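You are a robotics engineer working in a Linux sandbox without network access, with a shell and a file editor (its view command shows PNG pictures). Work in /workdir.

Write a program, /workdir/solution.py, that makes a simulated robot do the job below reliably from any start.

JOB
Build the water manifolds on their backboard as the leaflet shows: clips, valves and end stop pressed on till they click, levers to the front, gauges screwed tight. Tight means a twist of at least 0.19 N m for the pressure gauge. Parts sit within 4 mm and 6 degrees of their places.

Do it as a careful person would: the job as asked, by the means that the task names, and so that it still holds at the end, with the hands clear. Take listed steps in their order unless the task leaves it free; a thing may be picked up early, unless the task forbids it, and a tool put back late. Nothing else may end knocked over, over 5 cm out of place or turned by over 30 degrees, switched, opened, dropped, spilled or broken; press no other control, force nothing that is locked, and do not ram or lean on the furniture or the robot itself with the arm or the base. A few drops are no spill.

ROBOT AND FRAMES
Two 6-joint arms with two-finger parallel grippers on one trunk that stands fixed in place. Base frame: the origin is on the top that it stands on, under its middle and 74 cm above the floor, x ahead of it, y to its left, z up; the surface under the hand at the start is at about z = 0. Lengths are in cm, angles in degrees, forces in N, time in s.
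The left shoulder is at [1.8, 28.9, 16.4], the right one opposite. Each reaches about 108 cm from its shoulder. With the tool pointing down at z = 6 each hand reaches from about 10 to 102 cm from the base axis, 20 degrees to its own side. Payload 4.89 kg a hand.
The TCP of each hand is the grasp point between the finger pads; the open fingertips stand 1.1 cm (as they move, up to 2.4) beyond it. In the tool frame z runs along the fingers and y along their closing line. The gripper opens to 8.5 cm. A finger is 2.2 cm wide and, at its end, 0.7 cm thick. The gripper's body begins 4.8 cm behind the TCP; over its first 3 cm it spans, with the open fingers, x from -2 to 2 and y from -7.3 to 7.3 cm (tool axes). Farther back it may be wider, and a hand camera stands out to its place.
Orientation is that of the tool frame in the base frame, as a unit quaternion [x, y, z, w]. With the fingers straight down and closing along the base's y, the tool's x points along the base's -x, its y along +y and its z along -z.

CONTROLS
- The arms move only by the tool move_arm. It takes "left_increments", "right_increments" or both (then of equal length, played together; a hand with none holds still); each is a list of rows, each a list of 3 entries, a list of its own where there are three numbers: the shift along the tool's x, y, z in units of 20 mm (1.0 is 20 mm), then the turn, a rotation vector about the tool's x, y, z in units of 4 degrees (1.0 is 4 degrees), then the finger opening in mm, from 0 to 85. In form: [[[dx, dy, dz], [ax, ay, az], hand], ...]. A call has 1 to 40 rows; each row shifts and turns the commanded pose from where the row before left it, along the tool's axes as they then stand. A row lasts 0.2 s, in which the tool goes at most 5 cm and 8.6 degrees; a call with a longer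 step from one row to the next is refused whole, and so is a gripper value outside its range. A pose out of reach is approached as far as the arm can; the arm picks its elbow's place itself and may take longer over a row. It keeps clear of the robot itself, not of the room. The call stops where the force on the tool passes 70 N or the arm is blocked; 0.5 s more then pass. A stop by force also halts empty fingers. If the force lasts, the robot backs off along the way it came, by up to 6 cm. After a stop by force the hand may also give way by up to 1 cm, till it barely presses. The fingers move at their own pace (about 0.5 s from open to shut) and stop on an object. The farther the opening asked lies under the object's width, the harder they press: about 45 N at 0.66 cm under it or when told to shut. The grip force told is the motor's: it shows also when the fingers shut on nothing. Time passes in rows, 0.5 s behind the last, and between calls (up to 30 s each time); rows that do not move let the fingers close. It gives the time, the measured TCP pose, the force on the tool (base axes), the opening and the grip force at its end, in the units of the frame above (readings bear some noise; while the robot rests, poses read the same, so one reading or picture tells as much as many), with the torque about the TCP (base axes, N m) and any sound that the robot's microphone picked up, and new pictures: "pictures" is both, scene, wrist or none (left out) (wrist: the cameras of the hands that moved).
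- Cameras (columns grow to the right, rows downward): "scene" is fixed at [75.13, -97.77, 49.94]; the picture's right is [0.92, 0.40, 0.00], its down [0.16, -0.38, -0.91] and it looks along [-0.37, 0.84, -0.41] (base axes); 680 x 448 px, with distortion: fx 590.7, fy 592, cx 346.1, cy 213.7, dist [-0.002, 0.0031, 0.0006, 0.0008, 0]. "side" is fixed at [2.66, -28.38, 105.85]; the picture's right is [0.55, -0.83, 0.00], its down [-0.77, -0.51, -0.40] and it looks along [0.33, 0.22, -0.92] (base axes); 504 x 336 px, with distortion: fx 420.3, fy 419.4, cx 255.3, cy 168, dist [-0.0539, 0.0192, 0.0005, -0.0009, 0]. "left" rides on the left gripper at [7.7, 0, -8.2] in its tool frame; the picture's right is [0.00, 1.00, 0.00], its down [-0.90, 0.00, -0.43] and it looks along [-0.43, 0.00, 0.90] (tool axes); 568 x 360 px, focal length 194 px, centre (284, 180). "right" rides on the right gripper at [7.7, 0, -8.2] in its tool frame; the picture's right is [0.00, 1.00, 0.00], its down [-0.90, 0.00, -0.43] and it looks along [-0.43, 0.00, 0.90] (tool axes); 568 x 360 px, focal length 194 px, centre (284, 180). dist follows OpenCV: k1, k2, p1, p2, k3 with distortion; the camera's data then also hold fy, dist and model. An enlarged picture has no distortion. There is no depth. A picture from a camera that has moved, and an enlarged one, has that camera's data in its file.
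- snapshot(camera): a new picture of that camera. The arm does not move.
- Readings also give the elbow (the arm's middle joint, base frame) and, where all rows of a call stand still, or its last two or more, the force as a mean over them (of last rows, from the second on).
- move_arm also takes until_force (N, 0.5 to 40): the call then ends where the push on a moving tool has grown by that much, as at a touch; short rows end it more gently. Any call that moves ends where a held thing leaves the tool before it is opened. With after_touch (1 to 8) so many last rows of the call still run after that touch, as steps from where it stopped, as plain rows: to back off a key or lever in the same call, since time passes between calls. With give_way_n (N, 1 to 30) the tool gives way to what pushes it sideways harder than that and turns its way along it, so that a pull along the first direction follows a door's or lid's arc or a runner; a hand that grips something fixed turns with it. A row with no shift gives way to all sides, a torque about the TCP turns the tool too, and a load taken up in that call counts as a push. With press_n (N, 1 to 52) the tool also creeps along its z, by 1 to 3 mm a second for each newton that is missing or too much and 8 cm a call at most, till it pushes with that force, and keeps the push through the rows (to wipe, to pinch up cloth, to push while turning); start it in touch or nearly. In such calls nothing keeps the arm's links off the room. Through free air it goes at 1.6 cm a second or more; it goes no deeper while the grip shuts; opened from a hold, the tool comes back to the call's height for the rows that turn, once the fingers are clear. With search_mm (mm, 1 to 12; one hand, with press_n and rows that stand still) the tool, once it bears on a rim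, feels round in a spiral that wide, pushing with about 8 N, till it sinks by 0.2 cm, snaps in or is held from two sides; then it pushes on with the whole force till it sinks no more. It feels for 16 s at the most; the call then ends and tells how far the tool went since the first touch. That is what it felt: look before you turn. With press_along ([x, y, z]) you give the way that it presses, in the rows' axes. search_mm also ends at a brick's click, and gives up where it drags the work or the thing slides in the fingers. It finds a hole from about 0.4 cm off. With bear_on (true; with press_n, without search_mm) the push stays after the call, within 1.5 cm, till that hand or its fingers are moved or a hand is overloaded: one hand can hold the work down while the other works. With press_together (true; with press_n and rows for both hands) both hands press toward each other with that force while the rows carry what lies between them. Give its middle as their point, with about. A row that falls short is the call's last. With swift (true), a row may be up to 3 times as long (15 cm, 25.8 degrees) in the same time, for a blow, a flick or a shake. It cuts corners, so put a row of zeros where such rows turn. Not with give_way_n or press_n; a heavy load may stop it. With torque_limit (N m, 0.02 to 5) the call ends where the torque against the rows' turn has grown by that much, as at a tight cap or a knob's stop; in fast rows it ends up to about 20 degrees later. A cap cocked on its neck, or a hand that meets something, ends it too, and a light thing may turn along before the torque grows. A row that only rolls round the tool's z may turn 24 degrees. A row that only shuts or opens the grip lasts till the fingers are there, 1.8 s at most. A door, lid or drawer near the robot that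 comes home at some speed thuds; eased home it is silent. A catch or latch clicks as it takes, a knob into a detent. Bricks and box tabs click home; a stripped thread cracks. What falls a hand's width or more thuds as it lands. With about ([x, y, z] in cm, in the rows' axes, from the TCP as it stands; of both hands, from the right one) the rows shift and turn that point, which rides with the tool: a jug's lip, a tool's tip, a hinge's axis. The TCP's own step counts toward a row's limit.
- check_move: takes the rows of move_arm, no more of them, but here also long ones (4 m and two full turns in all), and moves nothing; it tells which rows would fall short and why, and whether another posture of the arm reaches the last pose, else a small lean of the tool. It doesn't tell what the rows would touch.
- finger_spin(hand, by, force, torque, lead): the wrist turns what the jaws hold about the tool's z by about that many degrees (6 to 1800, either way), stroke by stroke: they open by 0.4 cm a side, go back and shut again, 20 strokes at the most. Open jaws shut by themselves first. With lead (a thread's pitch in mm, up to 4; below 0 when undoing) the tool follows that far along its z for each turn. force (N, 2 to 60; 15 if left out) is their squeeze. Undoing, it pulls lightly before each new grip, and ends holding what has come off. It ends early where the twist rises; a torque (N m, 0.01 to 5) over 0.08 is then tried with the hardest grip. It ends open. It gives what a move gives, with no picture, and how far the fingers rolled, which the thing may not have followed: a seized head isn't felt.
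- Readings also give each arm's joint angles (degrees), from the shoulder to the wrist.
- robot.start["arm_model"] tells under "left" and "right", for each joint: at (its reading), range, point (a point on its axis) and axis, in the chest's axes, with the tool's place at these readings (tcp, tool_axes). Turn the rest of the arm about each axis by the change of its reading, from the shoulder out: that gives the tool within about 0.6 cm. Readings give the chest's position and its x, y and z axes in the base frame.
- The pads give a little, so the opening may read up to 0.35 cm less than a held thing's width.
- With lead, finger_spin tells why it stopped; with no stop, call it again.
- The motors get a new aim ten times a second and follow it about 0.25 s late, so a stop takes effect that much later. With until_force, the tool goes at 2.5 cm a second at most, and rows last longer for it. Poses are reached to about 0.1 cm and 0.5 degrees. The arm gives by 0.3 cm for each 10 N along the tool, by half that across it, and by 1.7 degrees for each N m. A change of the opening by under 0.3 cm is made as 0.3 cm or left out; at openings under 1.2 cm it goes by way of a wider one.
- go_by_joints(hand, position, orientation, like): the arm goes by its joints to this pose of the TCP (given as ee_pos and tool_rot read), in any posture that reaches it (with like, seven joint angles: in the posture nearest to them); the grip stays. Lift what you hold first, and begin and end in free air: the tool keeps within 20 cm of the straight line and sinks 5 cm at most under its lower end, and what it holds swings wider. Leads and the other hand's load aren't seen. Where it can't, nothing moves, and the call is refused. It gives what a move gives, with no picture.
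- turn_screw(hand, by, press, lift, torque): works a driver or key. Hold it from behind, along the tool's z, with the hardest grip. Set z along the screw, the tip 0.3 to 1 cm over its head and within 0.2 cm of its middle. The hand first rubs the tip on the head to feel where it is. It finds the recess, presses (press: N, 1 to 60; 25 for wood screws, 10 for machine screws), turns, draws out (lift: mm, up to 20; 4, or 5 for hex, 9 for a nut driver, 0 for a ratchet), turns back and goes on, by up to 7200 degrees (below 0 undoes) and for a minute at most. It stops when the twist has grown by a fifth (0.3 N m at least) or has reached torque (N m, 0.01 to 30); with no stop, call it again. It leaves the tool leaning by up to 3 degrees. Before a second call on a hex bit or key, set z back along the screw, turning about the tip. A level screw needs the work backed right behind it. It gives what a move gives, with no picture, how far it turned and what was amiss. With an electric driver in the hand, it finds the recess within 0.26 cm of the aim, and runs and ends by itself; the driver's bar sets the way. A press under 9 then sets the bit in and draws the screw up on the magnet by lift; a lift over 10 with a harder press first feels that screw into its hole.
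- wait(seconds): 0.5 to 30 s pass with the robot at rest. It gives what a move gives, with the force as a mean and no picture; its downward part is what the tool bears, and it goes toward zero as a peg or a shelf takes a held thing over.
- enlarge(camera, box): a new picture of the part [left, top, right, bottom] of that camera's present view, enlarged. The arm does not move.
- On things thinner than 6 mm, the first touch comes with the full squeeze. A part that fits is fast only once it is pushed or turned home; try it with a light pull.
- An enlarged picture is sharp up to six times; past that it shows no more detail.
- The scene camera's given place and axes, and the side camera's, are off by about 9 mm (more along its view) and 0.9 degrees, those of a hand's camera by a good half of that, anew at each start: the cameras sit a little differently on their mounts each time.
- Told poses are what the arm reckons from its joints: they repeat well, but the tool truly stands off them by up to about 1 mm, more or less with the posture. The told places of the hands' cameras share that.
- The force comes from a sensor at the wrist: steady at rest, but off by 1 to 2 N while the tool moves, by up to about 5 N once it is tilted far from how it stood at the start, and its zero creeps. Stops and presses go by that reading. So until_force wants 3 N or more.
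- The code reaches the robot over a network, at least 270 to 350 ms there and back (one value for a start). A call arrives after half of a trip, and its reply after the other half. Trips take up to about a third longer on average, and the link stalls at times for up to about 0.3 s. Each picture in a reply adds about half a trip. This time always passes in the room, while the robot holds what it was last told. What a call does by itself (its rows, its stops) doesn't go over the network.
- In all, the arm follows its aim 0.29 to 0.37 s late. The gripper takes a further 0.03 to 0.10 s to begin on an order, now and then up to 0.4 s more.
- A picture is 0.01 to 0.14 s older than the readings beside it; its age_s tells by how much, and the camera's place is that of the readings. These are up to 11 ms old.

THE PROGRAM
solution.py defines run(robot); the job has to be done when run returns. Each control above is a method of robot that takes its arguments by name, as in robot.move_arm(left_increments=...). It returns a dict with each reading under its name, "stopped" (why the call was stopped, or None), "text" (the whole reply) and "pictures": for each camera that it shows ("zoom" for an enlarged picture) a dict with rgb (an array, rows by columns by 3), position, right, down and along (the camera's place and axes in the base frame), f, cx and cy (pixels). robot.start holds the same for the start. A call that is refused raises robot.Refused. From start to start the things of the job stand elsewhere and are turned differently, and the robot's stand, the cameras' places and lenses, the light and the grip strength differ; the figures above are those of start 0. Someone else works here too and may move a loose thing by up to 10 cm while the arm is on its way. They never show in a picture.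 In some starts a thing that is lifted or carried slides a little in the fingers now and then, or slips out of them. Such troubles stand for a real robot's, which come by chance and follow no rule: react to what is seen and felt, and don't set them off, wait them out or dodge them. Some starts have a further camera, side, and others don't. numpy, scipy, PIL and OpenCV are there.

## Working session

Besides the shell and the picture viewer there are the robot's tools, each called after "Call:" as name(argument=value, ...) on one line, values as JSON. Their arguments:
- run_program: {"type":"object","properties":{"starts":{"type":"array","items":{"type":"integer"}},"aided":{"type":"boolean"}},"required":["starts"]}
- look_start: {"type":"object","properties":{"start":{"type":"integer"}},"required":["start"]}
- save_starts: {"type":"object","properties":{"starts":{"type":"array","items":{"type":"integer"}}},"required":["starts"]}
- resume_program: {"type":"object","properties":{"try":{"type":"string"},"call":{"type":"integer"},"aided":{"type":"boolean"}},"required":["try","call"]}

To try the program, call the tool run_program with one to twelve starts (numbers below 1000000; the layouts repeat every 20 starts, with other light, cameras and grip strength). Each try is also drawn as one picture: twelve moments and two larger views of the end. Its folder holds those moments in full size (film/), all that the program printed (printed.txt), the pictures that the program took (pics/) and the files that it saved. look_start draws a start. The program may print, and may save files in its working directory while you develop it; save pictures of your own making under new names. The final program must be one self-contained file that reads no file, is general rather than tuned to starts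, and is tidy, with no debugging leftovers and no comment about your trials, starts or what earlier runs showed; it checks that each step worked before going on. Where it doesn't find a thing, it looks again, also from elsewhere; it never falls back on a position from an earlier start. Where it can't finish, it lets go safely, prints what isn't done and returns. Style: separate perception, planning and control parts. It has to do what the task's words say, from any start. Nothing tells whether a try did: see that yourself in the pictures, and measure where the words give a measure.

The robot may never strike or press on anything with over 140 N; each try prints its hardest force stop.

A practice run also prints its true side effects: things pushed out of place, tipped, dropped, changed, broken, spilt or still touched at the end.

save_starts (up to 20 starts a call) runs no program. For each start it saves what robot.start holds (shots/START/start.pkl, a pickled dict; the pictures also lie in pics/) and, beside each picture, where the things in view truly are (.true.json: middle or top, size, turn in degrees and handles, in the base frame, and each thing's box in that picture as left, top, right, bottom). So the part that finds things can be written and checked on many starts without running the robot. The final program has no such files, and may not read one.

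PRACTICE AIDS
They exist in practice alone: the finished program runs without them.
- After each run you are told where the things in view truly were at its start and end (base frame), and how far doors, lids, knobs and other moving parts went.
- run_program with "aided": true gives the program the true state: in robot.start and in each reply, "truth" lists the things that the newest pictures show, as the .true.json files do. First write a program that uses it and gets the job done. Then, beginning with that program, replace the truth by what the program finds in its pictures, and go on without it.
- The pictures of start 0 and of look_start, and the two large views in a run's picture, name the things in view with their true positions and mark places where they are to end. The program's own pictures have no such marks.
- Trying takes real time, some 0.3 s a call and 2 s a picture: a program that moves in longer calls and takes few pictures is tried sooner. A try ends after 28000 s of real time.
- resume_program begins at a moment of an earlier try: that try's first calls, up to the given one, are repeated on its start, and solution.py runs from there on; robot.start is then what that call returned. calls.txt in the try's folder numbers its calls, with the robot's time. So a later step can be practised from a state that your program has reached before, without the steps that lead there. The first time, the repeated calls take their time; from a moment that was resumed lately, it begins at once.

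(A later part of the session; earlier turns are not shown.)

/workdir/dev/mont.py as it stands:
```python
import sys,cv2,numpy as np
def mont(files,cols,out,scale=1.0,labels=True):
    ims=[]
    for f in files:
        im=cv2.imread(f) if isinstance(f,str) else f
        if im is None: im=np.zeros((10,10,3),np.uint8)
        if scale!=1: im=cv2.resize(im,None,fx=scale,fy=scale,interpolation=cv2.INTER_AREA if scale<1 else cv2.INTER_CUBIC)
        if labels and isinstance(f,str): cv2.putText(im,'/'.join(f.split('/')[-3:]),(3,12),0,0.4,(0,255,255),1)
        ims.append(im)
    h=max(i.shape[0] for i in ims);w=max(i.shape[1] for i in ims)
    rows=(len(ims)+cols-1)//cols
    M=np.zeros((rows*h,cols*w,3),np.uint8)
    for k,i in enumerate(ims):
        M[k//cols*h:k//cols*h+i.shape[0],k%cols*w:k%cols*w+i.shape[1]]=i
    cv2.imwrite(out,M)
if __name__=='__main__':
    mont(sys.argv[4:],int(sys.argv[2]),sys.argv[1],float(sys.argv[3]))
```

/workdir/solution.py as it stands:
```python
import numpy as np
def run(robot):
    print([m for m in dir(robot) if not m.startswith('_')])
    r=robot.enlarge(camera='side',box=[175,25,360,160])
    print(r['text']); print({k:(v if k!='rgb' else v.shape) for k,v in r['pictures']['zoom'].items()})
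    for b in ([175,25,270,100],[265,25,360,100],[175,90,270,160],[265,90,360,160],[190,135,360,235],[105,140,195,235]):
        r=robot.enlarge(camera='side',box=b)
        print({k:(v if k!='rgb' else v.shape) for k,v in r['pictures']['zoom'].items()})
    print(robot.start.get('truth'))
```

View /workdir/v/a.png

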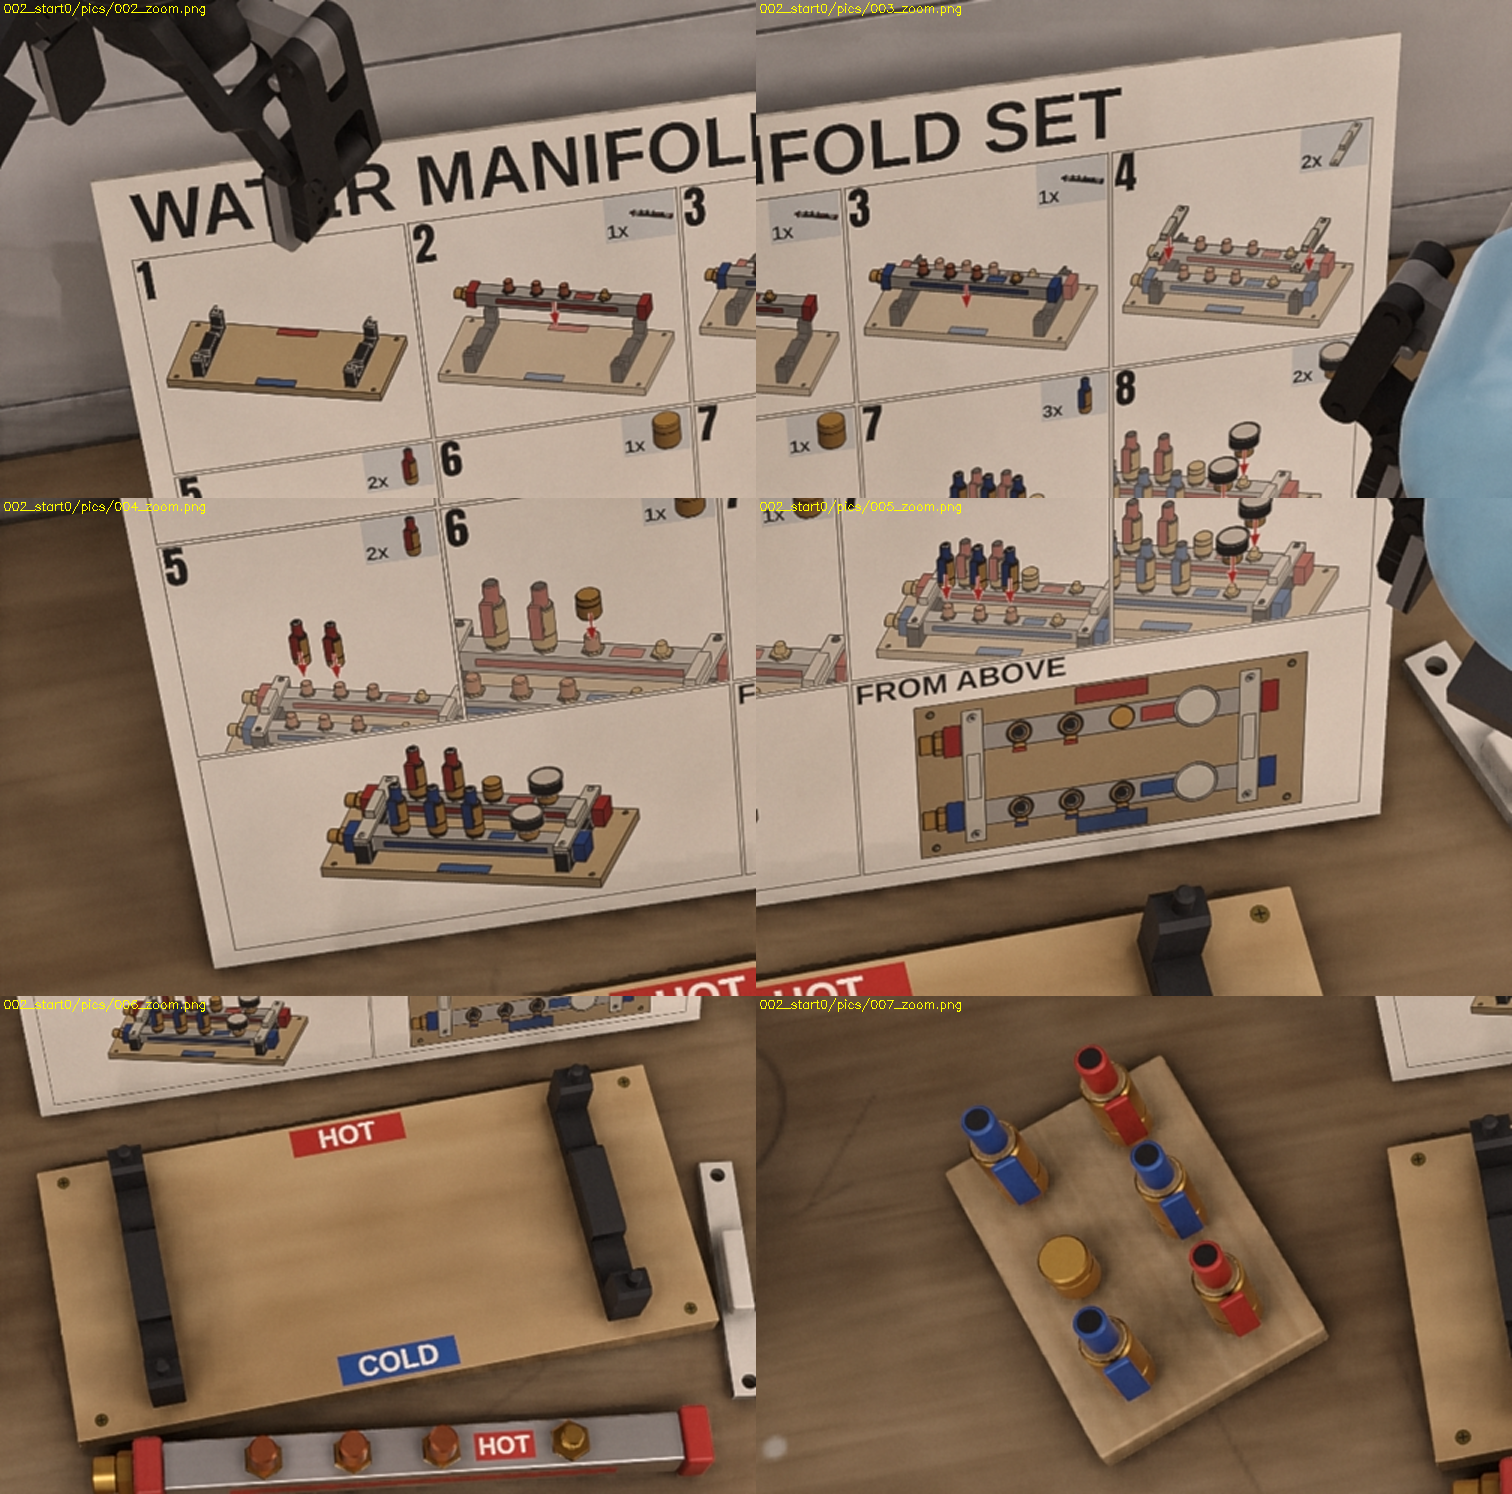

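View /workdir/runs/002_start0/film.png

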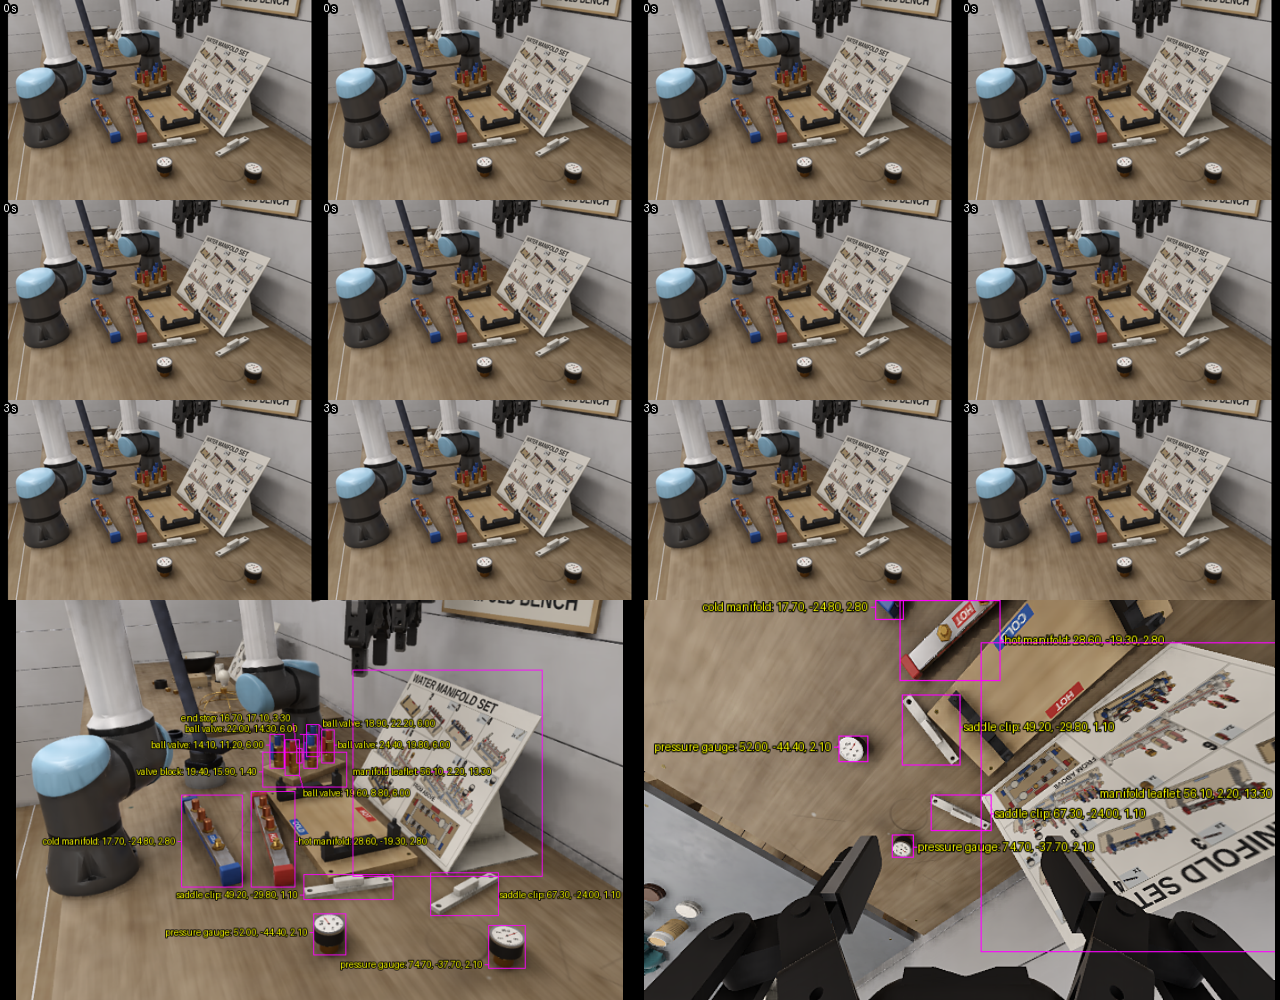

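```bash
cd /workdir
python3 - <<'E'
import pickle
for s in range(20):
    st=pickle.load(open(f'shots/{s}/start.pkl','rb'))
    print(s,[(c,p['f'],p['cx'],p['cy'],p['rgb'].shape,p.get('dist')) for c,p in st['pictures'].items() if c in('left','right')],st['left_tool_rot'],st['right_tool_rot'],st['left_joint angles'],st['right_joint angles'])
E
cat > dev/lib0.py <<'E'
import numpy as np, pickle
from scipy.spatial.transform import Rotation as Rot
CAM=np.array([7.7,0,-8.2])
def down(yaw,tilt=0):
    """tool x points to heading yaw (deg); tilt about tool y"""
    a=np.radians(yaw)
    x=np.array([np.cos(a),np.sin(a),0]);z=np.array([0,0,-1.]);y=np.cross(z,x)
    return np.c_[x,y,z]@Rot.from_euler('y',tilt,degrees=True).as_matrix()
class Dev:
    def __init__(s,robot):
        s.r=robot;s.last=robot.start;s.open={'left':85,'right':85};s.log=[]
    def pose(s,h):
        return np.array(s.last[h+'_ee_pos']),Rot.from_quat(s.last[h+'_tool_rot']).as_matrix()
    def rows(s,h,p,R,w=None,step=4.5,ang=8):
        p0,R0=s.pose(h)
        if w is None: w=s.open[h]
        rv=Rot.from_matrix(R0.T@R).as_rotvec()
        n=max(1,int(np.ceil(np.linalg.norm(p-p0)/step)),int(np.ceil(np.degrees(np.linalg.norm(rv))/ang)))
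        rows=[];Rc=R0
        for i in range(n):
            rows.append([list(map(float,Rc.T@(p-p0)/n/2)),list(map(float,np.degrees(rv)/n/4)),w])
            Rc=Rc@Rot.from_rotvec(rv/n).as_matrix()
        return rows
    def go(s,h,p,R,w=None,pics=None,step=4.5,**k):
        p=np.array(p,float)
        rows=s.rows(h,p,R,w,step)
        if w is not None: s.open[h]=w
        for i in range(0,len(rows),40):
            a={h+'_increments':rows[i:i+40]}
            if pics and i+40>=len(rows): a['pictures']=pics
            s.last=s.r.move_arm(**a,**k)
        q,Q=s.pose(h)
        print('go',h,p.round(2),'->',q,'rot err %.2f'%np.degrees(np.linalg.norm(Rot.from_matrix(Q.T@R).as_rotvec())),s.last['stopped'],s.last[h+'_joint angles'],s.last[h+'_contact_force'])
        if pics: s.keep(h,s.last['pictures'].get(h))
        return s.last
    def keep(s,h,pic,zoom=False):
        p,R=s.pose(h)
        s.log.append(dict(hand=h,p=p,R=R,pic=pic,zoom=zoom,width=s.last[h+'_gripper_width'],q=s.last[h+'_joint angles']))
    def aim(s,h,target,yaw,dist,tilt=0,pics='wrist',w=None):
        R=down(yaw,tilt)
        along=R@np.array([-0.431,0,0.9024])
        return s.go(h,np.array(target)-along*dist-R@CAM,R,pics=pics,w=w)
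    def zoom(s,h,target,size):
        p,R=s.pose(h)
        c=R.T@(np.array(target)-p)-CAM
        x=c[1];y=c@[-.9024,0,-.431];z=c@[-.431,0,.9024]
        u=284+194*x/z;v=180+194*y/z;hw=194*size/2/z;hh=hw*360/568
        box=[int(max(0,u-hw)),int(max(0,v-hh)),int(min(568,u+hw)),int(min(360,v+hh))]
        return s.box(h,box)
    def box(s,h,box):
        r=s.r.enlarge(camera=h,box=box)
        s.keep(h,r['pictures']['zoom'],True)
        print('zoom',len(s.log)-1,box,r['text'],r['pictures']['zoom']['rgb'].shape,[r['pictures']['zoom'][k] for k in('f','cx','cy')])
        return r
    def save(s,name='log.pkl'):
        pickle.dump(s.log,open(name,'wb'))
E
cat > dev/e1.py <<'E'
def run(robot):
    d=Dev(robot)
    B=np.array([39.,-11.,2.])
    h='right'
    d.go(h,[36,-20,36],down(180))
    # board from several sides
    for yaw,tilt,dist in ((180,0,38),(222,0,36),(222,25,36),(132,0,36),(132,25,36),(180,-12,38),(270,10,36),(222,10,28)):
        d.aim(h,B,yaw,dist,tilt)
        d.zoom(h,B,46)
    print(d.last['text'])
    d.box(h,[140,190,428,360])
    for w in (60,40,20,0):
        p,R=d.pose(h)
        d.go(h,p,R,w=w); d.last=robot.wait(seconds=0.5)
        print(d.last['text'])
        d.box(h,[170,190,398,335])
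    d.save()
E
cat dev/lib0.py dev/e1.py > solution.py
```

```text
0 [('right', 194.0, 284.0, 180.0, (360, 568, 3), None), ('left', 194.0, 284.0, 180.0, (360, 568, 3), None)] [0.0, 1.0, 0.0, 0.0] [0.0, 1.0, 0.0, 0.0] [17.9, -5.4, 0.0, 97.1, 91.8, 90.0, 17.9] [5.1, -4.5, 0.0, 92.2, 87.7, 90.0, 5.1]
1 [('right', 194.0, 284.0, 180.0, (360, 568, 3), None), ('left', 194.0, 284.0, 180.0, (360, 568, 3), None)] [0.0, 1.0, 0.0, 0.0] [0.001, 1.0, 0.001, 0.001] [27.4, 5.4, 0.0, 85.6, 91.0, 90.0, 27.4] [-18.1, 6.5, 0.0, 91.7, 98.2, 89.9, -18.1]
2 [('right', 194.0, 284.0, 180.0, (360, 568, 3), None), ('left', 194.0, 284.0, 180.0, (360, 568, 3), None)] [0.0, 1.0, 0.0, 0.0] [0.0, 1.0, 0.0, 0.001] [-34.4, -20.0, 0.0, 111.6, 91.6, 90.0, -34.4] [31.0, 10.0, 0.0, 85.9, 95.9, 90.0, 31.0]
3 [('right', 194.0, 284.0, 180.0, (360, 568, 3), None), ('left', 194.0, 284.0, 180.0, (360, 568, 3), None)] [0.0, 1.0, 0.0, 0.0] [0.001, 1.0, 0.001, 0.0] [-25.6, 6.8, 0.0, 89.6, 96.4, 90.0, -25.6] [36.0, 1.6, 0.0, 84.8, 86.4, 90.0, 36.1]
4 [('right', 194.0, 284.0, 180.0, (360, 568, 3), None), ('left', 194.0, 284.0, 180.0, (360, 568, 3), None)] [-0.001, 1.0, 0.0, -0.001] [0.0, 1.0, 0.0, 0.0] [21.1, -1.6, 0.0, 93.3, 91.5, 90.0, 21.1] [4.0, -5.6, 0.0, 94.9, 89.2, 90.0, 4.0]
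5 [('right', 194.0, 284.0, 180.0, (360, 568, 3), None), ('left', 194.0, 284.0, 180.0, (360, 568, 3), None)] [-0.001, 1.0, 0.0, 0.0] [0.0, 1.0, 0.0, 0.0] [20.8, -2.1, 0.0, 91.2, 89.0, 90.0, 20.9] [0.5, -9.0, 0.0, 99.7, 90.8, 90.0, 0.5]
6 [('right', 194.0, 284.0, 180.0, (360, 568, 3), None), ('left', 194.0, 284.0, 180.0, (360, 568, 3), None)] [0.0, 1.0, 0.0, 0.0] [0.0, 1.0, 0.0, -0.001] [31.4, 11.0, 0.0, 89.0, 100.1, 90.0, 31.3] [-10.4, -12.4, 0.0, 102.6, 90.2, 90.0, -10.4]
7 [('right', 194.0, 284.0, 180.0, (360, 568, 3), None), ('left', 194.0, 284.0, 180.0, (360, 568, 3), None)] [0.0, 1.0, 0.0, -0.001] [0.001, 1.0, 0.0, 0.001] [-19.9, -6.5, 0.0, 100.8, 94.2, 90.0, -19.9] [23.8, 15.7, 0.0, 81.3, 97.1, 90.0, 23.9]
8 [('right', 194.0, 284.0, 180.0, (360, 568, 3), None), ('left', 194.0, 284.0, 180.0, (360, 568, 3), None)] [0.0, 1.0, 0.0, 0.0] [0.0, 1.0, 0.0, 0.001] [25.1, 2.9, 0.0, 84.3, 87.2, 90.0, 25.1] [-17.1, -12.2, 0.0, 104.3, 92.2, 90.0, -17.1]
9 [('right', 194.0, 284.0, 180.0, (360, 568, 3), None), ('left', 194.0, 284.0, 180.0, (360, 568, 3), None)] [0.0, 1.0, 0.0, 0.002] [0.0, 1.0, -0.001, -0.001] [-26.1, -16.0, 0.0, 113.7, 97.8, 89.9, -26.0] [33.0, 12.9, 0.0, 86.5, 99.3, 90.0, 33.0]
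10 [('right', 194.0, 284.0, 180.0, (360, 568, 3), None), ('left', 194.0, 284.0, 180.0, (360, 568, 3), None)] [0.0, 1.0, 0.0, 0.0] [0.0, 1.0, 0.0, 0.0] [-24.8, -12.4, 0.0, 109.7, 97.3, 90.0, -24.8] [29.1, 21.5, 0.0, 70.2, 91.7, 90.0, 29.1]
11 [('right', 194.0, 284.0, 180.0, (360, 568, 3), None), ('left', 194.0, 284.0, 180.0, (360, 568, 3), None)] [0.0, 1.0, 0.0, 0.0] [0.0, 1.0, 0.0, 0.0] [-65.5, 37.8, 0.0, 53.8, 271.7, -90.0, 114.6] [39.1, 5.3, 0.0, 82.9, 88.2, 90.0, 39.1]
12 [('right', 194.0, 284.0, 180.0, (360, 568, 3), None), ('left', 194.0, 284.0, 180.0, (360, 568, 3), None)] [0.002, 1.0, -0.001, 0.0] [0.0, 1.0, 0.0, 0.0] [-21.7, 2.2, 0.0, 96.8, 99.1, 89.9, -21.9] [20.8, 11.9, 0.0, 81.9, 93.9, 90.0, 20.8]
13 [('right', 194.0, 284.0, 180.0, (360, 568, 3), None), ('left', 194.0, 284.0, 180.0, (360, 568, 3), None)] [0.0, 1.0, 0.0, 0.0] [-0.001, 1.0, 0.001, 0.0] [24.4, -12.5, 0.0, 112.2, 99.7, 90.0, 24.3] [-0.3, 1.7, 0.0, 88.3, 90.0, 89.9, -0.4]
14 [('right', 194.0, 284.0, 180.0, (360, 568, 3), None), ('left', 194.0, 284.0, 180.0, (360, 568, 3), None)] [-0.001, 1.0, 0.0, -0.001] [0.0, 1.0, 0.0, 0.0] [19.2, -3.8, 0.0, 94.6, 90.7, 90.0, 19.3] [0.8, -0.5, 0.0, 94.9, 94.3, 90.0, 0.8]
15 [('right', 194.0, 284.0, 180.0, (360, 568, 3), None), ('left', 194.0, 284.0, 180.0, (360, 568, 3), None)] [0.002, 1.0, 0.0, 0.0] [0.0, 1.0, 0.0, 0.0] [-18.4, -2.8, 0.0, 91.1, 88.3, 90.0, -18.5] [31.4, 10.8, 0.0, 87.0, 97.8, 90.0, 31.4]
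16 [('right', 194.0, 284.0, 180.0, (360, 568, 3), None), ('left', 194.0, 284.0, 180.0, (360, 568, 3), None)] [0.0, 1.0, 0.0, 0.0] [0.0, 1.0, 0.0, 0.0] [19.3, -3.1, 0.0, 102.2, 99.0, 90.0, 19.3] [-6.5, 7.8, 0.0, 85.7, 93.6, 90.0, -6.5]
17 [('right', 194.0, 284.0, 180.0, (360, 568, 3), None), ('left', 194.0, 284.0, 180.0, (360, 568, 3), None)] [0.0, 1.0, 0.0, 0.0] [0.0, 1.0, 0.0, 0.0] [-27.8, -5.9, 0.0, 97.4, 91.5, 90.0, -27.7] [29.0, 7.8, 0.0, 88.4, 96.2, 90.0, 29.1]
18 [('right', 194.0, 284.0, 180.0, (360, 568, 3), None), ('left', 194.0, 284.0, 180.0, (360, 568, 3), None)] [0.0, 1.0, 0.0, 0.0] [0.0, 1.0, 0.0, 0.0] [26.9, 5.1, 0.0, 81.3, 86.4, 90.0, 26.9] [-21.5, 2.6, 0.0, 83.8, 86.4, 90.0, -21.5]
19 [('right', 194.0, 284.0, 180.0, (360, 568, 3), None), ('left', 194.0, 284.0, 180.0, (360, 568, 3), None)] [0.0, 1.0, 0.0, 0.0] [0.0, 1.0, 0.0, 0.0] [24.9, 2.6, 0.0, 87.6, 90.2, 90.0, 24.9] [4.5, -5.2, 0.0, 93.6, 88.5, 90.0, 4.5]
```

Call:
run_program(starts=[0], aided=true)

```text
start 0: the program ran to its end; ended at 38 s after 30 calls; force stops 0; side effects: none; picture: runs/003_start0/film.png
truly, at the start (base frame, cm): hot manifold middle [28.6, -19.3, 2.8], turned -53.0 degrees; cold manifold middle [17.7, -24.8, 2.8], turned -41.0 degrees; saddle clip middle [49.2, -29.8, 1.1], turned -53.0 degrees; saddle clip middle [67.3, -24.0, 1.1], turned -29.0 degrees; ball valve middle [14.1, 11.2, 6.0], turned -24.0 degrees; ball valve middle [22.0, 14.3, 6.0], turned -24.0 degrees; ball valve middle [18.9, 22.2, 6.0], turned -24.0 degrees; ball valve middle [19.6, 8.8, 6.0], turned -24.0 degrees; ball valve middle [24.4, 19.8, 6.0], turned -24.0 degrees; end stop middle [16.7, 17.1, 3.3], turned -24.0 degrees; pressure gauge middle [52.0, -44.4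, 2.1], turned -71.0 degrees; pressure gauge middle [74.7, -37.7, 2.1], turned -164.0 degrees; manifold leaflet middle [56.1, 2.2, 13.3], turned -47.0 degrees; valve block middle [19.4, 15.9, 1.4], turned -24.0 degrees
truly, at the end (base frame, cm): hot manifold middle [28.6, -19.3, 2.8], turned -53.0 degrees; cold manifold middle [17.7, -24.8, 2.8], turned -41.0 degrees; saddle clip middle [49.2, -29.8, 1.1], turned -53.0 degrees; saddle clip middle [67.3, -24.0, 1.1], turned -29.0 degrees; ball valve middle [14.1, 11.2, 6.0], turned -24.0 degrees; ball valve middle [22.0, 14.3, 6.0], turned -24.0 degrees; ball valve middle [18.9, 22.2, 6.0], turned -24.0 degrees; ball valve middle [19.6, 8.8, 6.0], turned -24.0 degrees; ball valve middle [24.4, 19.8, 6.0], turned -24.0 degrees; end stop middle [16.7, 17.1, 3.3], turned -24.0 degrees; pressure gauge middle [52.0, -44.4, 2.1], turned -71.0 degrees; pressure gauge middle [74.7, -37.7, 2.1], turned -164.0 degrees; manifold leaflet middle [56.1, 2.2, 13.3], turned -47.0 degrees; valve block middle [19.4, 15.9, 1.4], turned -24.0 degrees
ntact_force: [0.7, -0.3, 0.1]
right_mean force: [0.68, -0.28, 0.05]
right_moment: [0.07, 0.08, -0.03]
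right_gripper_width: 4.0
right_grip_force: 0.0
right_joint angles: [27.0, -0.4, 0.0, 111.1, 101.2, 92.6, -15.0]
right_elbow: [5.39, -41.51, 58.9]
chest position: [-0.0, 0.01, 16.39]
chest axes: [[1.0, 0.0, 0.0], [0.0, 1.0, 0.0], [0.0, 0.0, 1.0]]
zoom 18 [170, 190, 398, 335] 2.48 times; it has an f, cx and cy of its own (360, 568, 3) [481.7, 284.0, -24.8]
go right [ 38.05 -11.88  19.54] -> [ 38.05 -11.89  19.53] rot err 0.00 None [27.0, -0.4, 0.0, 111.1, 101.2, 92.6, -15.0] [0.5, -0.3, 0.0]
time_s: 34.8
left_ee_pos: [44.89, 15.33, 33.3]
left_tool_rot: [0.0, 1.0, 0.0, 0.0]
left_contact_force: [-0.2, -0.2, 0.6]
left_mean force: [-0.12, -0.42, 0.48]
left_moment: [0.03, -0.04, 0.02]
left_gripper_width: 8.53
left_grip_force: 0.2
left_joint angles: [17.9, -5.4, 0.0, 97.1, 91.8, 90.0, 17.9]
left_elbow: [2.01, 42.61, 58.7]
right_ee_pos: [38.05, -11.89, 19.53]
right_tool_rot: [-0.359, 0.93, -0.031, -0.081]
right_contact_force: [0.6, -0.5, -0.2]
right_mean force: [0.61, -0.31, 0.02]
right_moment: [0.07, 0.06, -0.03]
right_gripper_width: 2.0
right_grip_force: 0.0
right_joint angles: [27.0, -0.4, 0.0, 111.1, 101.2, 92.6, -15.0]
right_elbow: [5.39, -41.51, 58.9]
chest position: [-0.0, 0.01, 16.39]
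chest axes: [[1.0, 0.0, 0.0], [0.0, 1.0, 0.0], [0.0, 0.0, 1.0]]
zoom 19 [170, 190, 398, 335] 2.48 times; it has an f, cx and cy of its own (360, 568, 3) [481.7, 284.0, -24.8]
go right [ 38.05 -11.89  19.53] -> [ 38.05 -11.89  19.53] rot err 0.00 None [27.0, -0.4, 0.0, 111.1, 101.2, 92.6, -15.0] [0.6, -0.4, 0.0]
time_s: 37.8
left_ee_pos: [44.89, 15.33, 33.3]
left_tool_rot: [0.0, 1.0, 0.0, 0.0]
left_contact_force: [-0.1, -0.4, 0.4]
left_mean force: [-0.07, -0.44, 0.46]
left_moment: [0.07, -0.02, 0.01]
left_gripper_width: 8.53
left_grip_force: 0.1
left_joint angles: [17.9, -5.4, 0.0, 97.1, 91.8, 90.0, 17.9]
left_elbow: [2.01, 42.61, 58.7]
right_ee_pos: [38.05, -11.89, 19.53]
right_tool_rot: [-0.359, 0.93, -0.031, -0.081]
right_contact_force: [0.9, -0.3, 0.1]
right_mean force: [0.59, -0.24, 0.03]
right_moment: [0.05, 0.1, -0.03]
right_gripper_width: 0.0
right_grip_force: 33.6
right_joint angles: [27.0, -0.4, 0.0, 111.1, 101.2, 92.6, -15.0]
right_elbow: [5.39, -41.51, 58.9]
chest position: [-0.0, 0.01, 16.39]
chest axes: [[1.0, 0.0, 0.0], [0.0, 1.0, 0.0], [0.0, 0.0, 1.0]]
zoom 20 [170, 190, 398, 335] 2.48 times; it has an f, cx and cy of its own (360, 568, 3) [481.7, 284.0, -24.8]
```

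```bash
cd /workdir; R=runs/003_start0; ls $R $R/pics | head -70 | tr '\n' ' '; grep -E '^(go|zoom)' $R/printed.txt; python3 dev/mont.py v/a.png 3 1 $(ls $R/pics/*zoom.png) $R/pics/00[24]_right.png
```

```text
runs/003_start0: calls.txt film film.png log.pkl pics printed.txt solution.py  runs/003_start0/pics: 000_left.json 000_left.png 000_right.json 000_right.png 000_scene.json 000_scene.png 000_side.json 000_side.png 002_right.json 002_right.png 003_zoom.json 003_zoom.png 004_right.json 004_right.png 006_zoom.json 006_zoom.png 007_right.json 007_right.png 008_zoom.json 008_zoom.png 009_right.json 009_right.png 011_zoom.json 011_zoom.png 012_right.json 012_right.png 013_zoom.json 013_zoom.png 014_right.json 014_right.png 016_zoom.json 016_zoom.png 017_right.json 017_right.png 018_zoom.json 018_zoom.png 019_right.json 019_right.png 021_zoom.json 021_zoom.png 022_zoom.json 022_zoom.png 025_zoom.json 025_zoom.png 029_zoom.json 029_zoom.png 032_zoom.json 032_zoom.png 036_zoom.json 036_zoom.png go right [ 36. -20.  36.] -> [ 35.97 -20.01  36.01] rot err 0.16 None [15.2, -19.8, 0.0, 104.2, 84.6, 90.1, 15.2] [0.6, 0.4, -0.3]
go right [ 30.32 -11.    28.09] -> [ 30.26 -11.03  28.11] rot err 0.23 None [32.1, -16.2, 0.0, 113.3, 97.1, 90.2, 32.1] [0.4, 0.4, 0.9]
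zoom 1 [167, 105, 401, 254] 2.42 times; it has an f, cx and cy of its own (360, 568, 3) [468.8, 284.0, 181.2]
go right [ 33.19 -16.23  26.29] -> [ 33.23 -16.19  26.22] rot err 0.62 None [22.1, -18.8, 0.0, 117.8, 98.8, 89.4, -19.9] [0.1, 0.2, 0.0]
zoom 3 [158, 101, 406, 258] 2.29 times; it has an f, cx and cy of its own (360, 568, 3) [444.3, 288.6, 181.1]
go right [41.36 -8.87 27.31] -> [41.38 -8.86 27.29] rot err 0.33 None [29.8, 12.4, 0.0, 84.3, 72.2, 95.3, -10.9] [0.2, -0.8, -0.6]
zoom 5 [160, 101, 408, 258] 2.29 times; it has an f, cx and cy of its own (360, 568, 3) [444.3, 284.0, 181.1]
go right [33.77 -5.19 26.29] -> [33.72 -5.23 26.37] rot err 0.35 None [36.1, -5.8, 0.0, 107.8, 102.0, 90.0, 83.8] [0.7, 0.1, 0.1]
zoom 7 [160, 101, 407, 258] 2.29 times; it has an f, cx and cy of its own (360, 568, 3) [444.9, 285.1, 181.1]
go right [ 41.13 -13.36  27.31] -> [ 41.12 -13.41  27.34] rot err 0.38 None [9.8, -4.5, 0.0, 105.0, 86.5, 68.7, 55.2] [1.2, -0.3, -0.1]
zoom 9 [159, 102, 407, 258] 2.29 times; it has an f, cx and cy of its own (360, 568, 3) [444.3, 286.3, 180.0]
go right [ 25.09 -11.    25.72] -> [ 25.08 -10.97  25.68] rot err 0.45 None [42.8, -23.4, 0.0, 124.6, 109.9, 98.6, 42.4] [0.2, -0.2, -0.5]
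zoom 11 [167, 105, 402, 254] 2.42 times; it has an f, cx and cy of its own (360, 568, 3) [468.8, 282.8, 181.2]
go right [ 39.   -14.48  27.27] -> [ 39.01 -14.4   27.25] rot err 0.37 None [26.9, -6.3, 0.0, 106.1, 95.0, 98.9, -62.9] [-0.3, 0.1, 0.2]
zoom 13 [159, 101, 407, 258] 2.29 times; it has an f, cx and cy of its own (360, 568, 3) [444.3, 286.3, 181.1]
go right [ 38.01 -11.9   19.57] -> [ 38.05 -11.88  19.52] rot err 0.05 None [27.0, -0.4, 0.0, 111.1, 101.1, 92.6, -14.9] [0.4, -0.3, 0.0]
zoom 15 [124, 78, 443, 280] 1.78 times; it has an f, cx and cy of its own (360, 568, 3) [345.4, 284.9, 181.8]
zoom 16 [140, 190, 428, 360] 1.97 times; it has an f, cx and cy of its own (360, 568, 3) [382.6, 284.0, 5.0]
go right [ 38.05 -11.88  19.52] -> [ 38.05 -11.88  19.54] rot err 0.16 None [27.0, -0.4, 0.0, 111.1, 101.1, 92.6, -15.0] [0.6, -0.1, 0.1]
zoom 17 [170, 190, 398, 335] 2.48 times; it has an f, cx and cy of its own (360, 568, 3) [481.7, 284.0, -24.8]
go right [ 38.05 -11.88  19.54] -> [ 38.05 -11.89  19.54] rot err 0.15 None [27.0, -0.4, 0.0, 111.1, 101.2, 92.6, -15.0] [0.6, -0.4, -0.2]
zoom 18 [170, 190, 398, 335] 2.48 times; it has an f, cx and cy of its own (360, 568, 3) [481.7, 284.0, -24.8]
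go right [ 38.05 -11.88  19.54] -> [ 38.05 -11.89  19.53] rot err 0.00 None [27.0, -0.4, 0.0, 111.1, 101.2, 92.6, -15.0] [0.5, -0.3, 0.0]
zoom 19 [170, 190, 398, 335] 2.48 times; it has an f, cx and cy of its own (360, 568, 3) [481.7, 284.0, -24.8]
go right [ 38.05 -11.89  19.53] -> [ 38.05 -11.89  19.53] rot err 0.00 None [27.0, -0.4, 0.0, 111.1, 101.2, 92.6, -15.0] [0.6, -0.4, 0.0]
zoom 20 [170, 190, 398, 335] 2.48 times; it has an f, cx and cy of its own (360, 568, 3) [481.7, 284.0, -24.8]
```

View /workdir/v/a.png

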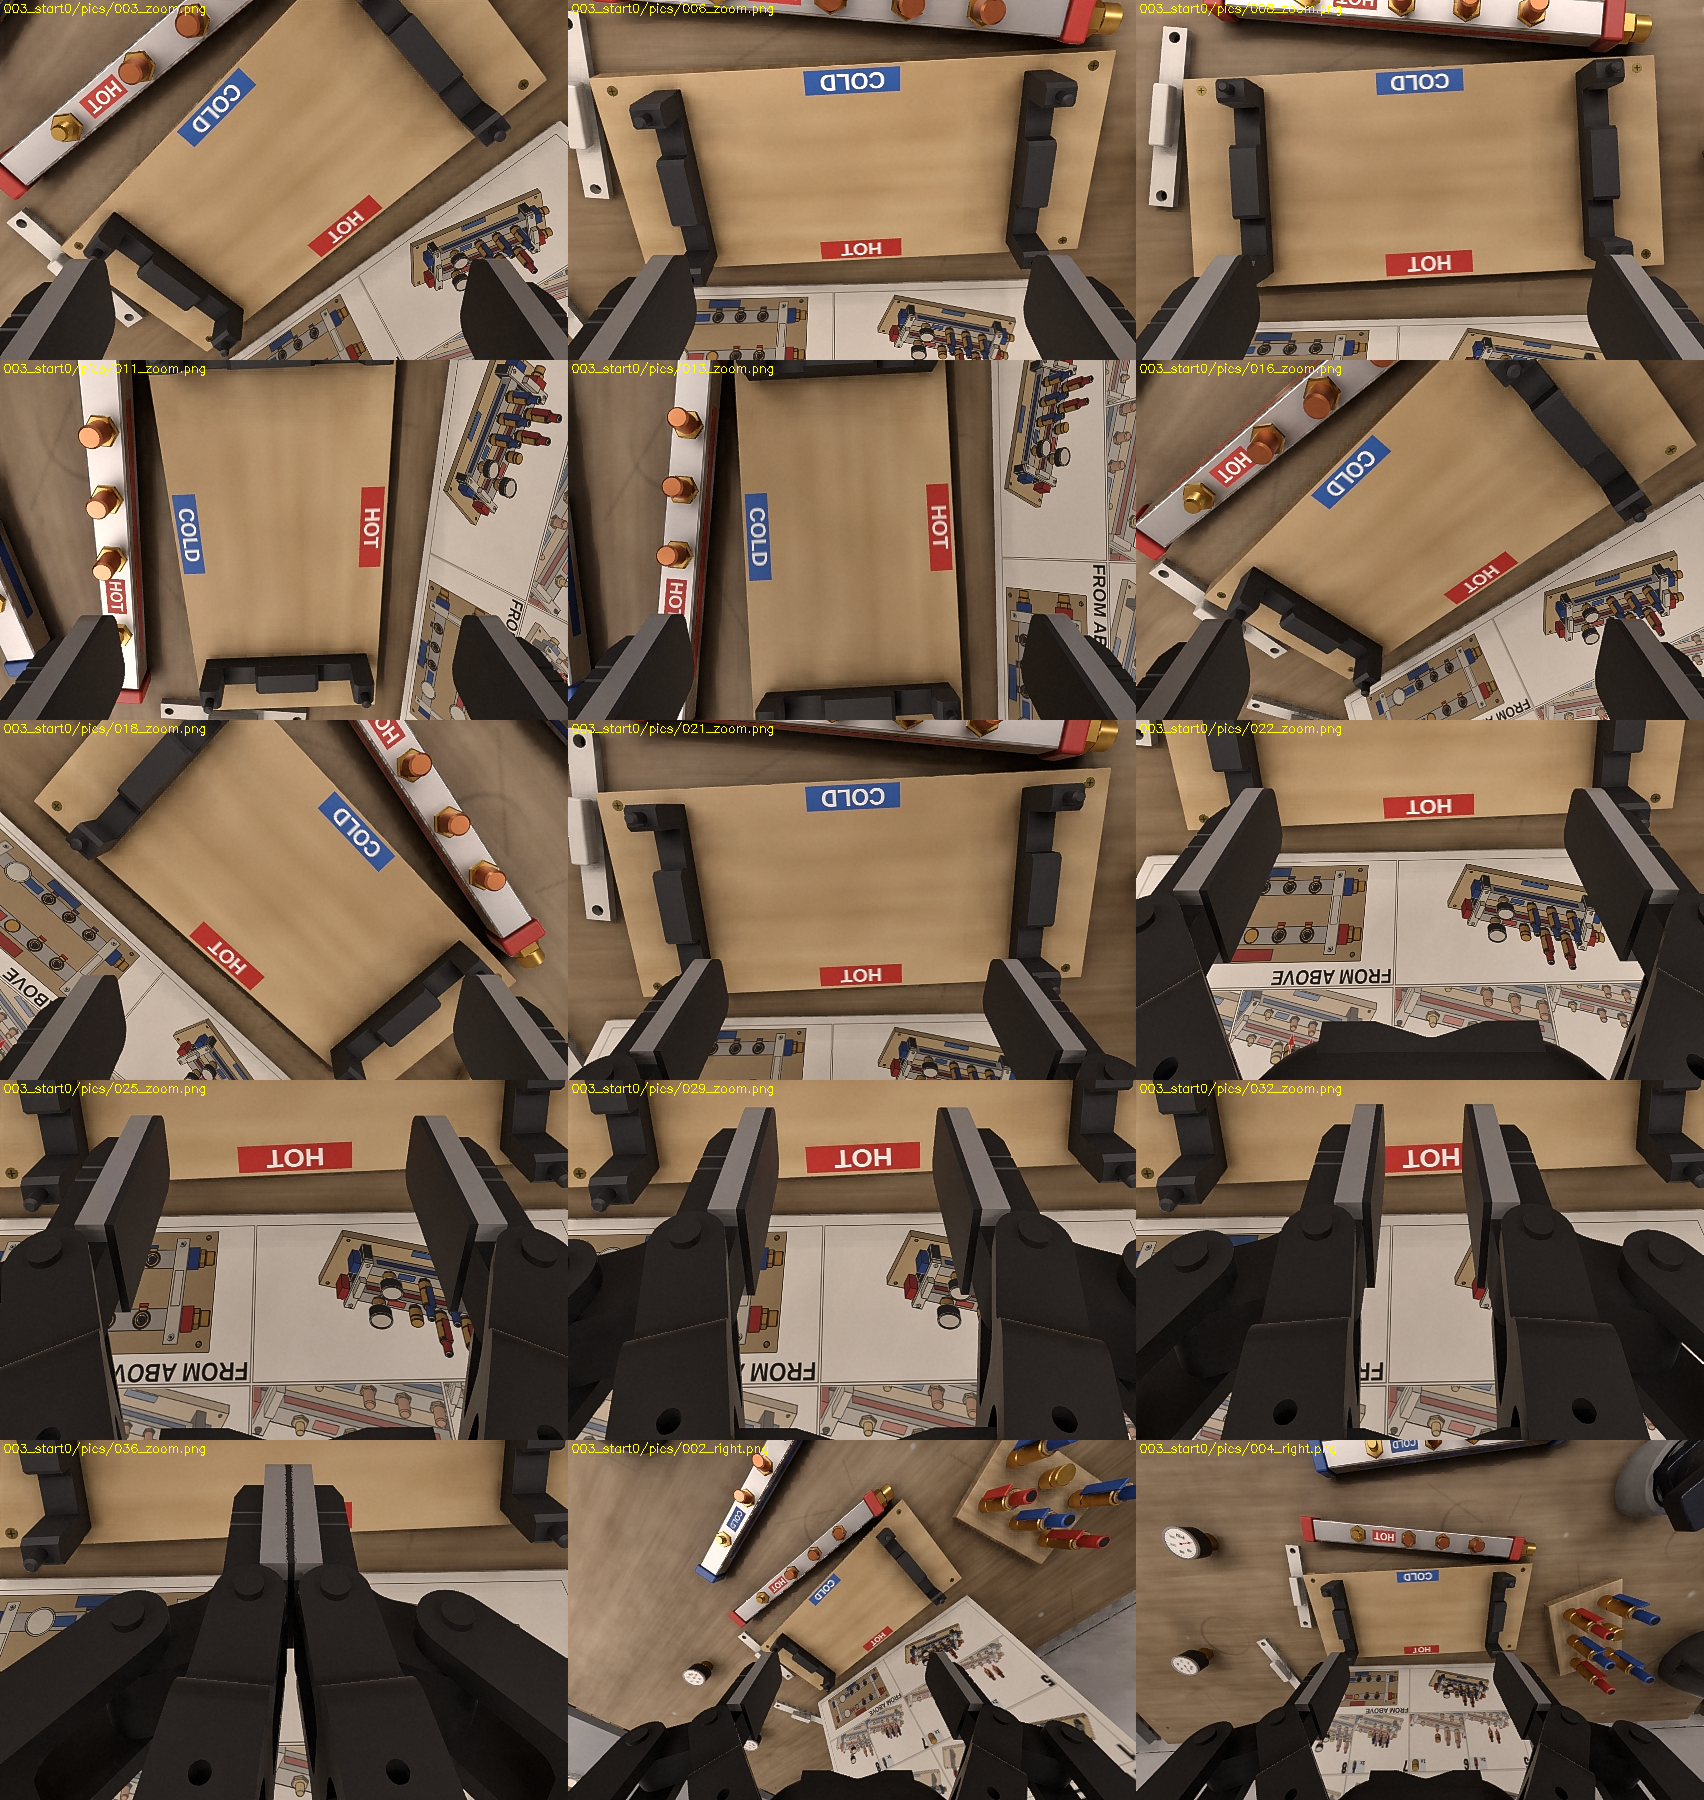

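```bash
cd /workdir; python3 - <<'E'
import pickle,numpy as np
L=pickle.load(open('runs/003_start0/log.pkl','rb'))
for e in L[:16]:
    p=e['pic'];R=e['R']
    print((R.T@(p['position']-e['p'])).round(3),(R.T@p['along']).round(4),(R.T@p['right']).round(4),p['age_s'],e['zoom'])
for s in range(8):
    st=pickle.load(open(f'shots/{s}/start.pkl','rb'))
    from scipy.spatial.transform import Rotation as Rot
    for h in('left','right'):
        R=Rot.from_quat(st[h+'_tool_rot']).as_matrix();p=st['pictures'][h]
        print(s,h,(R.T@(p['position']-st[h+'_ee_pos'])).round(3),(R.T@p['along']).round(4))
E
cat > dev/e2.py <<'E'
def run(robot):
    d=Dev(robot)
    h='right'
    def rot(c,yaw,v):
        a=np.radians(yaw);return np.array([c[0]+np.cos(a)*v[0]-np.sin(a)*v[1],c[1]+np.sin(a)*v[0]+np.cos(a)*v[1],v[2]])
    def shot(t,yaw,dist,tilt,size):
        d.aim(h,t,yaw,dist,tilt,pics=None); d.last=robot.wait(seconds=0.5); d.zoom(h,t,size)
    d.go(h,[36,-20,30],down(180))
    M=(28.6,-19.3)
    for x in (-12,0,12):
        t=rot(M,-53,(x,0,3))
        for yaw,tilt in ((217,25),(217,-20),(127,0)):
            shot(t,yaw,23,tilt,17)
    B=(39,-11)
    for x in (-13,13):
        t=rot(B,-46,(x,0,4))
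        for yaw,tilt in ((224,25),(224,-15),(134,25),(134,-10)):
            shot(t,yaw,24,tilt,24)
    t=np.array([49.2,-29.8,1])
    for yaw,tilt in ((127,25),(127,-25),(217,-10)):
        shot(t,yaw,21,tilt,19)
    t=np.array([52,-44.4,2])
    for yaw,tilt in ((180,25),(180,-35),(127,-10)):
        shot(t,yaw,21,tilt,10)
    d.go(h,[45,-35,30],down(180))
    h='left'
    d.go(h,[32,16,30],down(180))
    t=np.array([19.4,15.9,5])
    for yaw,tilt in ((180,25),(246,15),(246,-15),(300,-10),(156,10)):
        shot(t,yaw,27,tilt,26)
        d.zoom(h,np.array([19.6,8.8,6]),14)
    d.save()
E
cat dev/lib0.py dev/e2.py > solution.py
```

```text
[ 7.61e+00 -3.00e-03 -8.19e+00] [-4.314e-01 -4.000e-04  9.021e-01] [8.e-04 1.e+00 8.e-04] 0.038 False
[ 7.58  -0.053 -8.23 ] [-0.4309  0.0026  0.9024] [ 8.0e-04  1.0e+00 -2.6e-03] 0.024 True
[ 7.633 -0.071 -8.21 ] [-4.301e-01 -4.000e-04  9.028e-01] [0.0016 1.     0.0013] 0.038 False
[ 7.613 -0.049 -8.22 ] [-0.4299 -0.0023  0.903 ] [-3.000e-04  9.999e-01  2.500e-03] 0.044 True
[ 7.684 -0.076 -8.246] [-4.305e-01  3.000e-04  9.026e-01] [ 3.0000e-04  1.0001e+00 -2.0000e-04] 0.038 False
[ 7.716 -0.085 -8.231] [-4.317e-01  6.000e-04  9.020e-01] [-2.0000e-04  1.0001e+00 -8.0000e-04] 0.02 True
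[ 7.668  0.049 -8.18 ] [-4.322e-01  9.000e-04  9.018e-01] [ 5.e-04  1.e+00 -8.e-04] 0.046 False
[ 7.647  0.043 -8.19 ] [-0.4314  0.0012  0.9021] [ 1.8000e-03  1.0001e+00 -5.0000e-04] 0.035 True
[ 7.655  0.052 -8.229] [-0.4312 -0.0014  0.9023] [-4.0e-04  1.0e+00  1.4e-03] 0.019 False
[ 7.652  0.129 -8.196] [-0.434  -0.003   0.9009] [-0.0014  1.      0.0027] 0.029 True
[ 7.614  0.022 -8.19 ] [-4.317e-01 -4.000e-04  9.020e-01] [4.e-04 1.e+00 7.e-04] 0.042 False
[ 7.581  0.032 -8.204] [-4.299e-01 -7.000e-04  9.029e-01] [-9.e-04  1.e+00  5.e-04] 0.031 True
[ 7.711 -0.093 -8.181] [-4.303e-01 -3.000e-04  9.028e-01] [-3.e-04  1.e+00  2.e-04] 0.023 False
[ 7.699 -0.063 -8.173] [-0.4299 -0.0016  0.9029] [-1.9e-03  1.0e+00  9.0e-04] 0.016 True
[ 7.641 -0.071 -8.213] [-0.4304 -0.0013  0.9026] [0.0014 0.9999 0.0021] 0.036 False
[ 7.658 -0.085 -8.23 ] [-4.314e-01 -6.000e-04  9.021e-01] [0.0029 1.     0.0019] 0.015 True
0 left [ 7.68  0.02 -8.1 ] [-4.307e-01 -7.000e-04  9.025e-01]
0 right [ 7.62 -0.01 -8.2 ] [-4.310e-01 -6.000e-04  9.024e-01]
1 left [ 7.71  0.02 -8.08] [-4.306e-01  1.000e-04  9.026e-01]
1 right [ 7.554  0.071 -8.025] [-4.288e-01  3.000e-04  9.035e-01]
2 left [ 7.71  0.   -8.1 ] [-4.315e-01  1.000e-04  9.021e-01]
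2 right [ 7.694  0.07  -8.185] [-4.306e-01  6.000e-04  9.026e-01]
3 left [ 7.7   0.02 -8.07] [-0.4319 -0.0016  0.9019]
3 right [ 7.66  -0.019 -8.16 ] [-0.4316 -0.0019  0.902 ]
4 left [ 7.435  0.025 -7.455] [-4.301e-01 -4.000e-04  9.027e-01]
4 right [ 7.62  0.07 -8.21] [-4.294e-01 -2.000e-04  9.031e-01]
5 left [ 7.79   0.016 -8.07 ] [-4.291e-01  4.000e-04  9.033e-01]
5 right [ 7.67 -0.06 -8.17] [-4.304e-01  1.000e-04  9.026e-01]
6 left [ 7.68  0.01 -8.07] [-4.301e-01 -6.000e-04  9.028e-01]
6 right [ 7.776  0.    -8.194] [-0.4302  0.0015  0.9027]
7 left [ 7.686 -0.01  -8.125] [-0.4306 -0.0025  0.9025]
7 right [ 7.734e+00  5.000e-03 -8.195e+00] [-0.4298 -0.0011  0.903 ]
```

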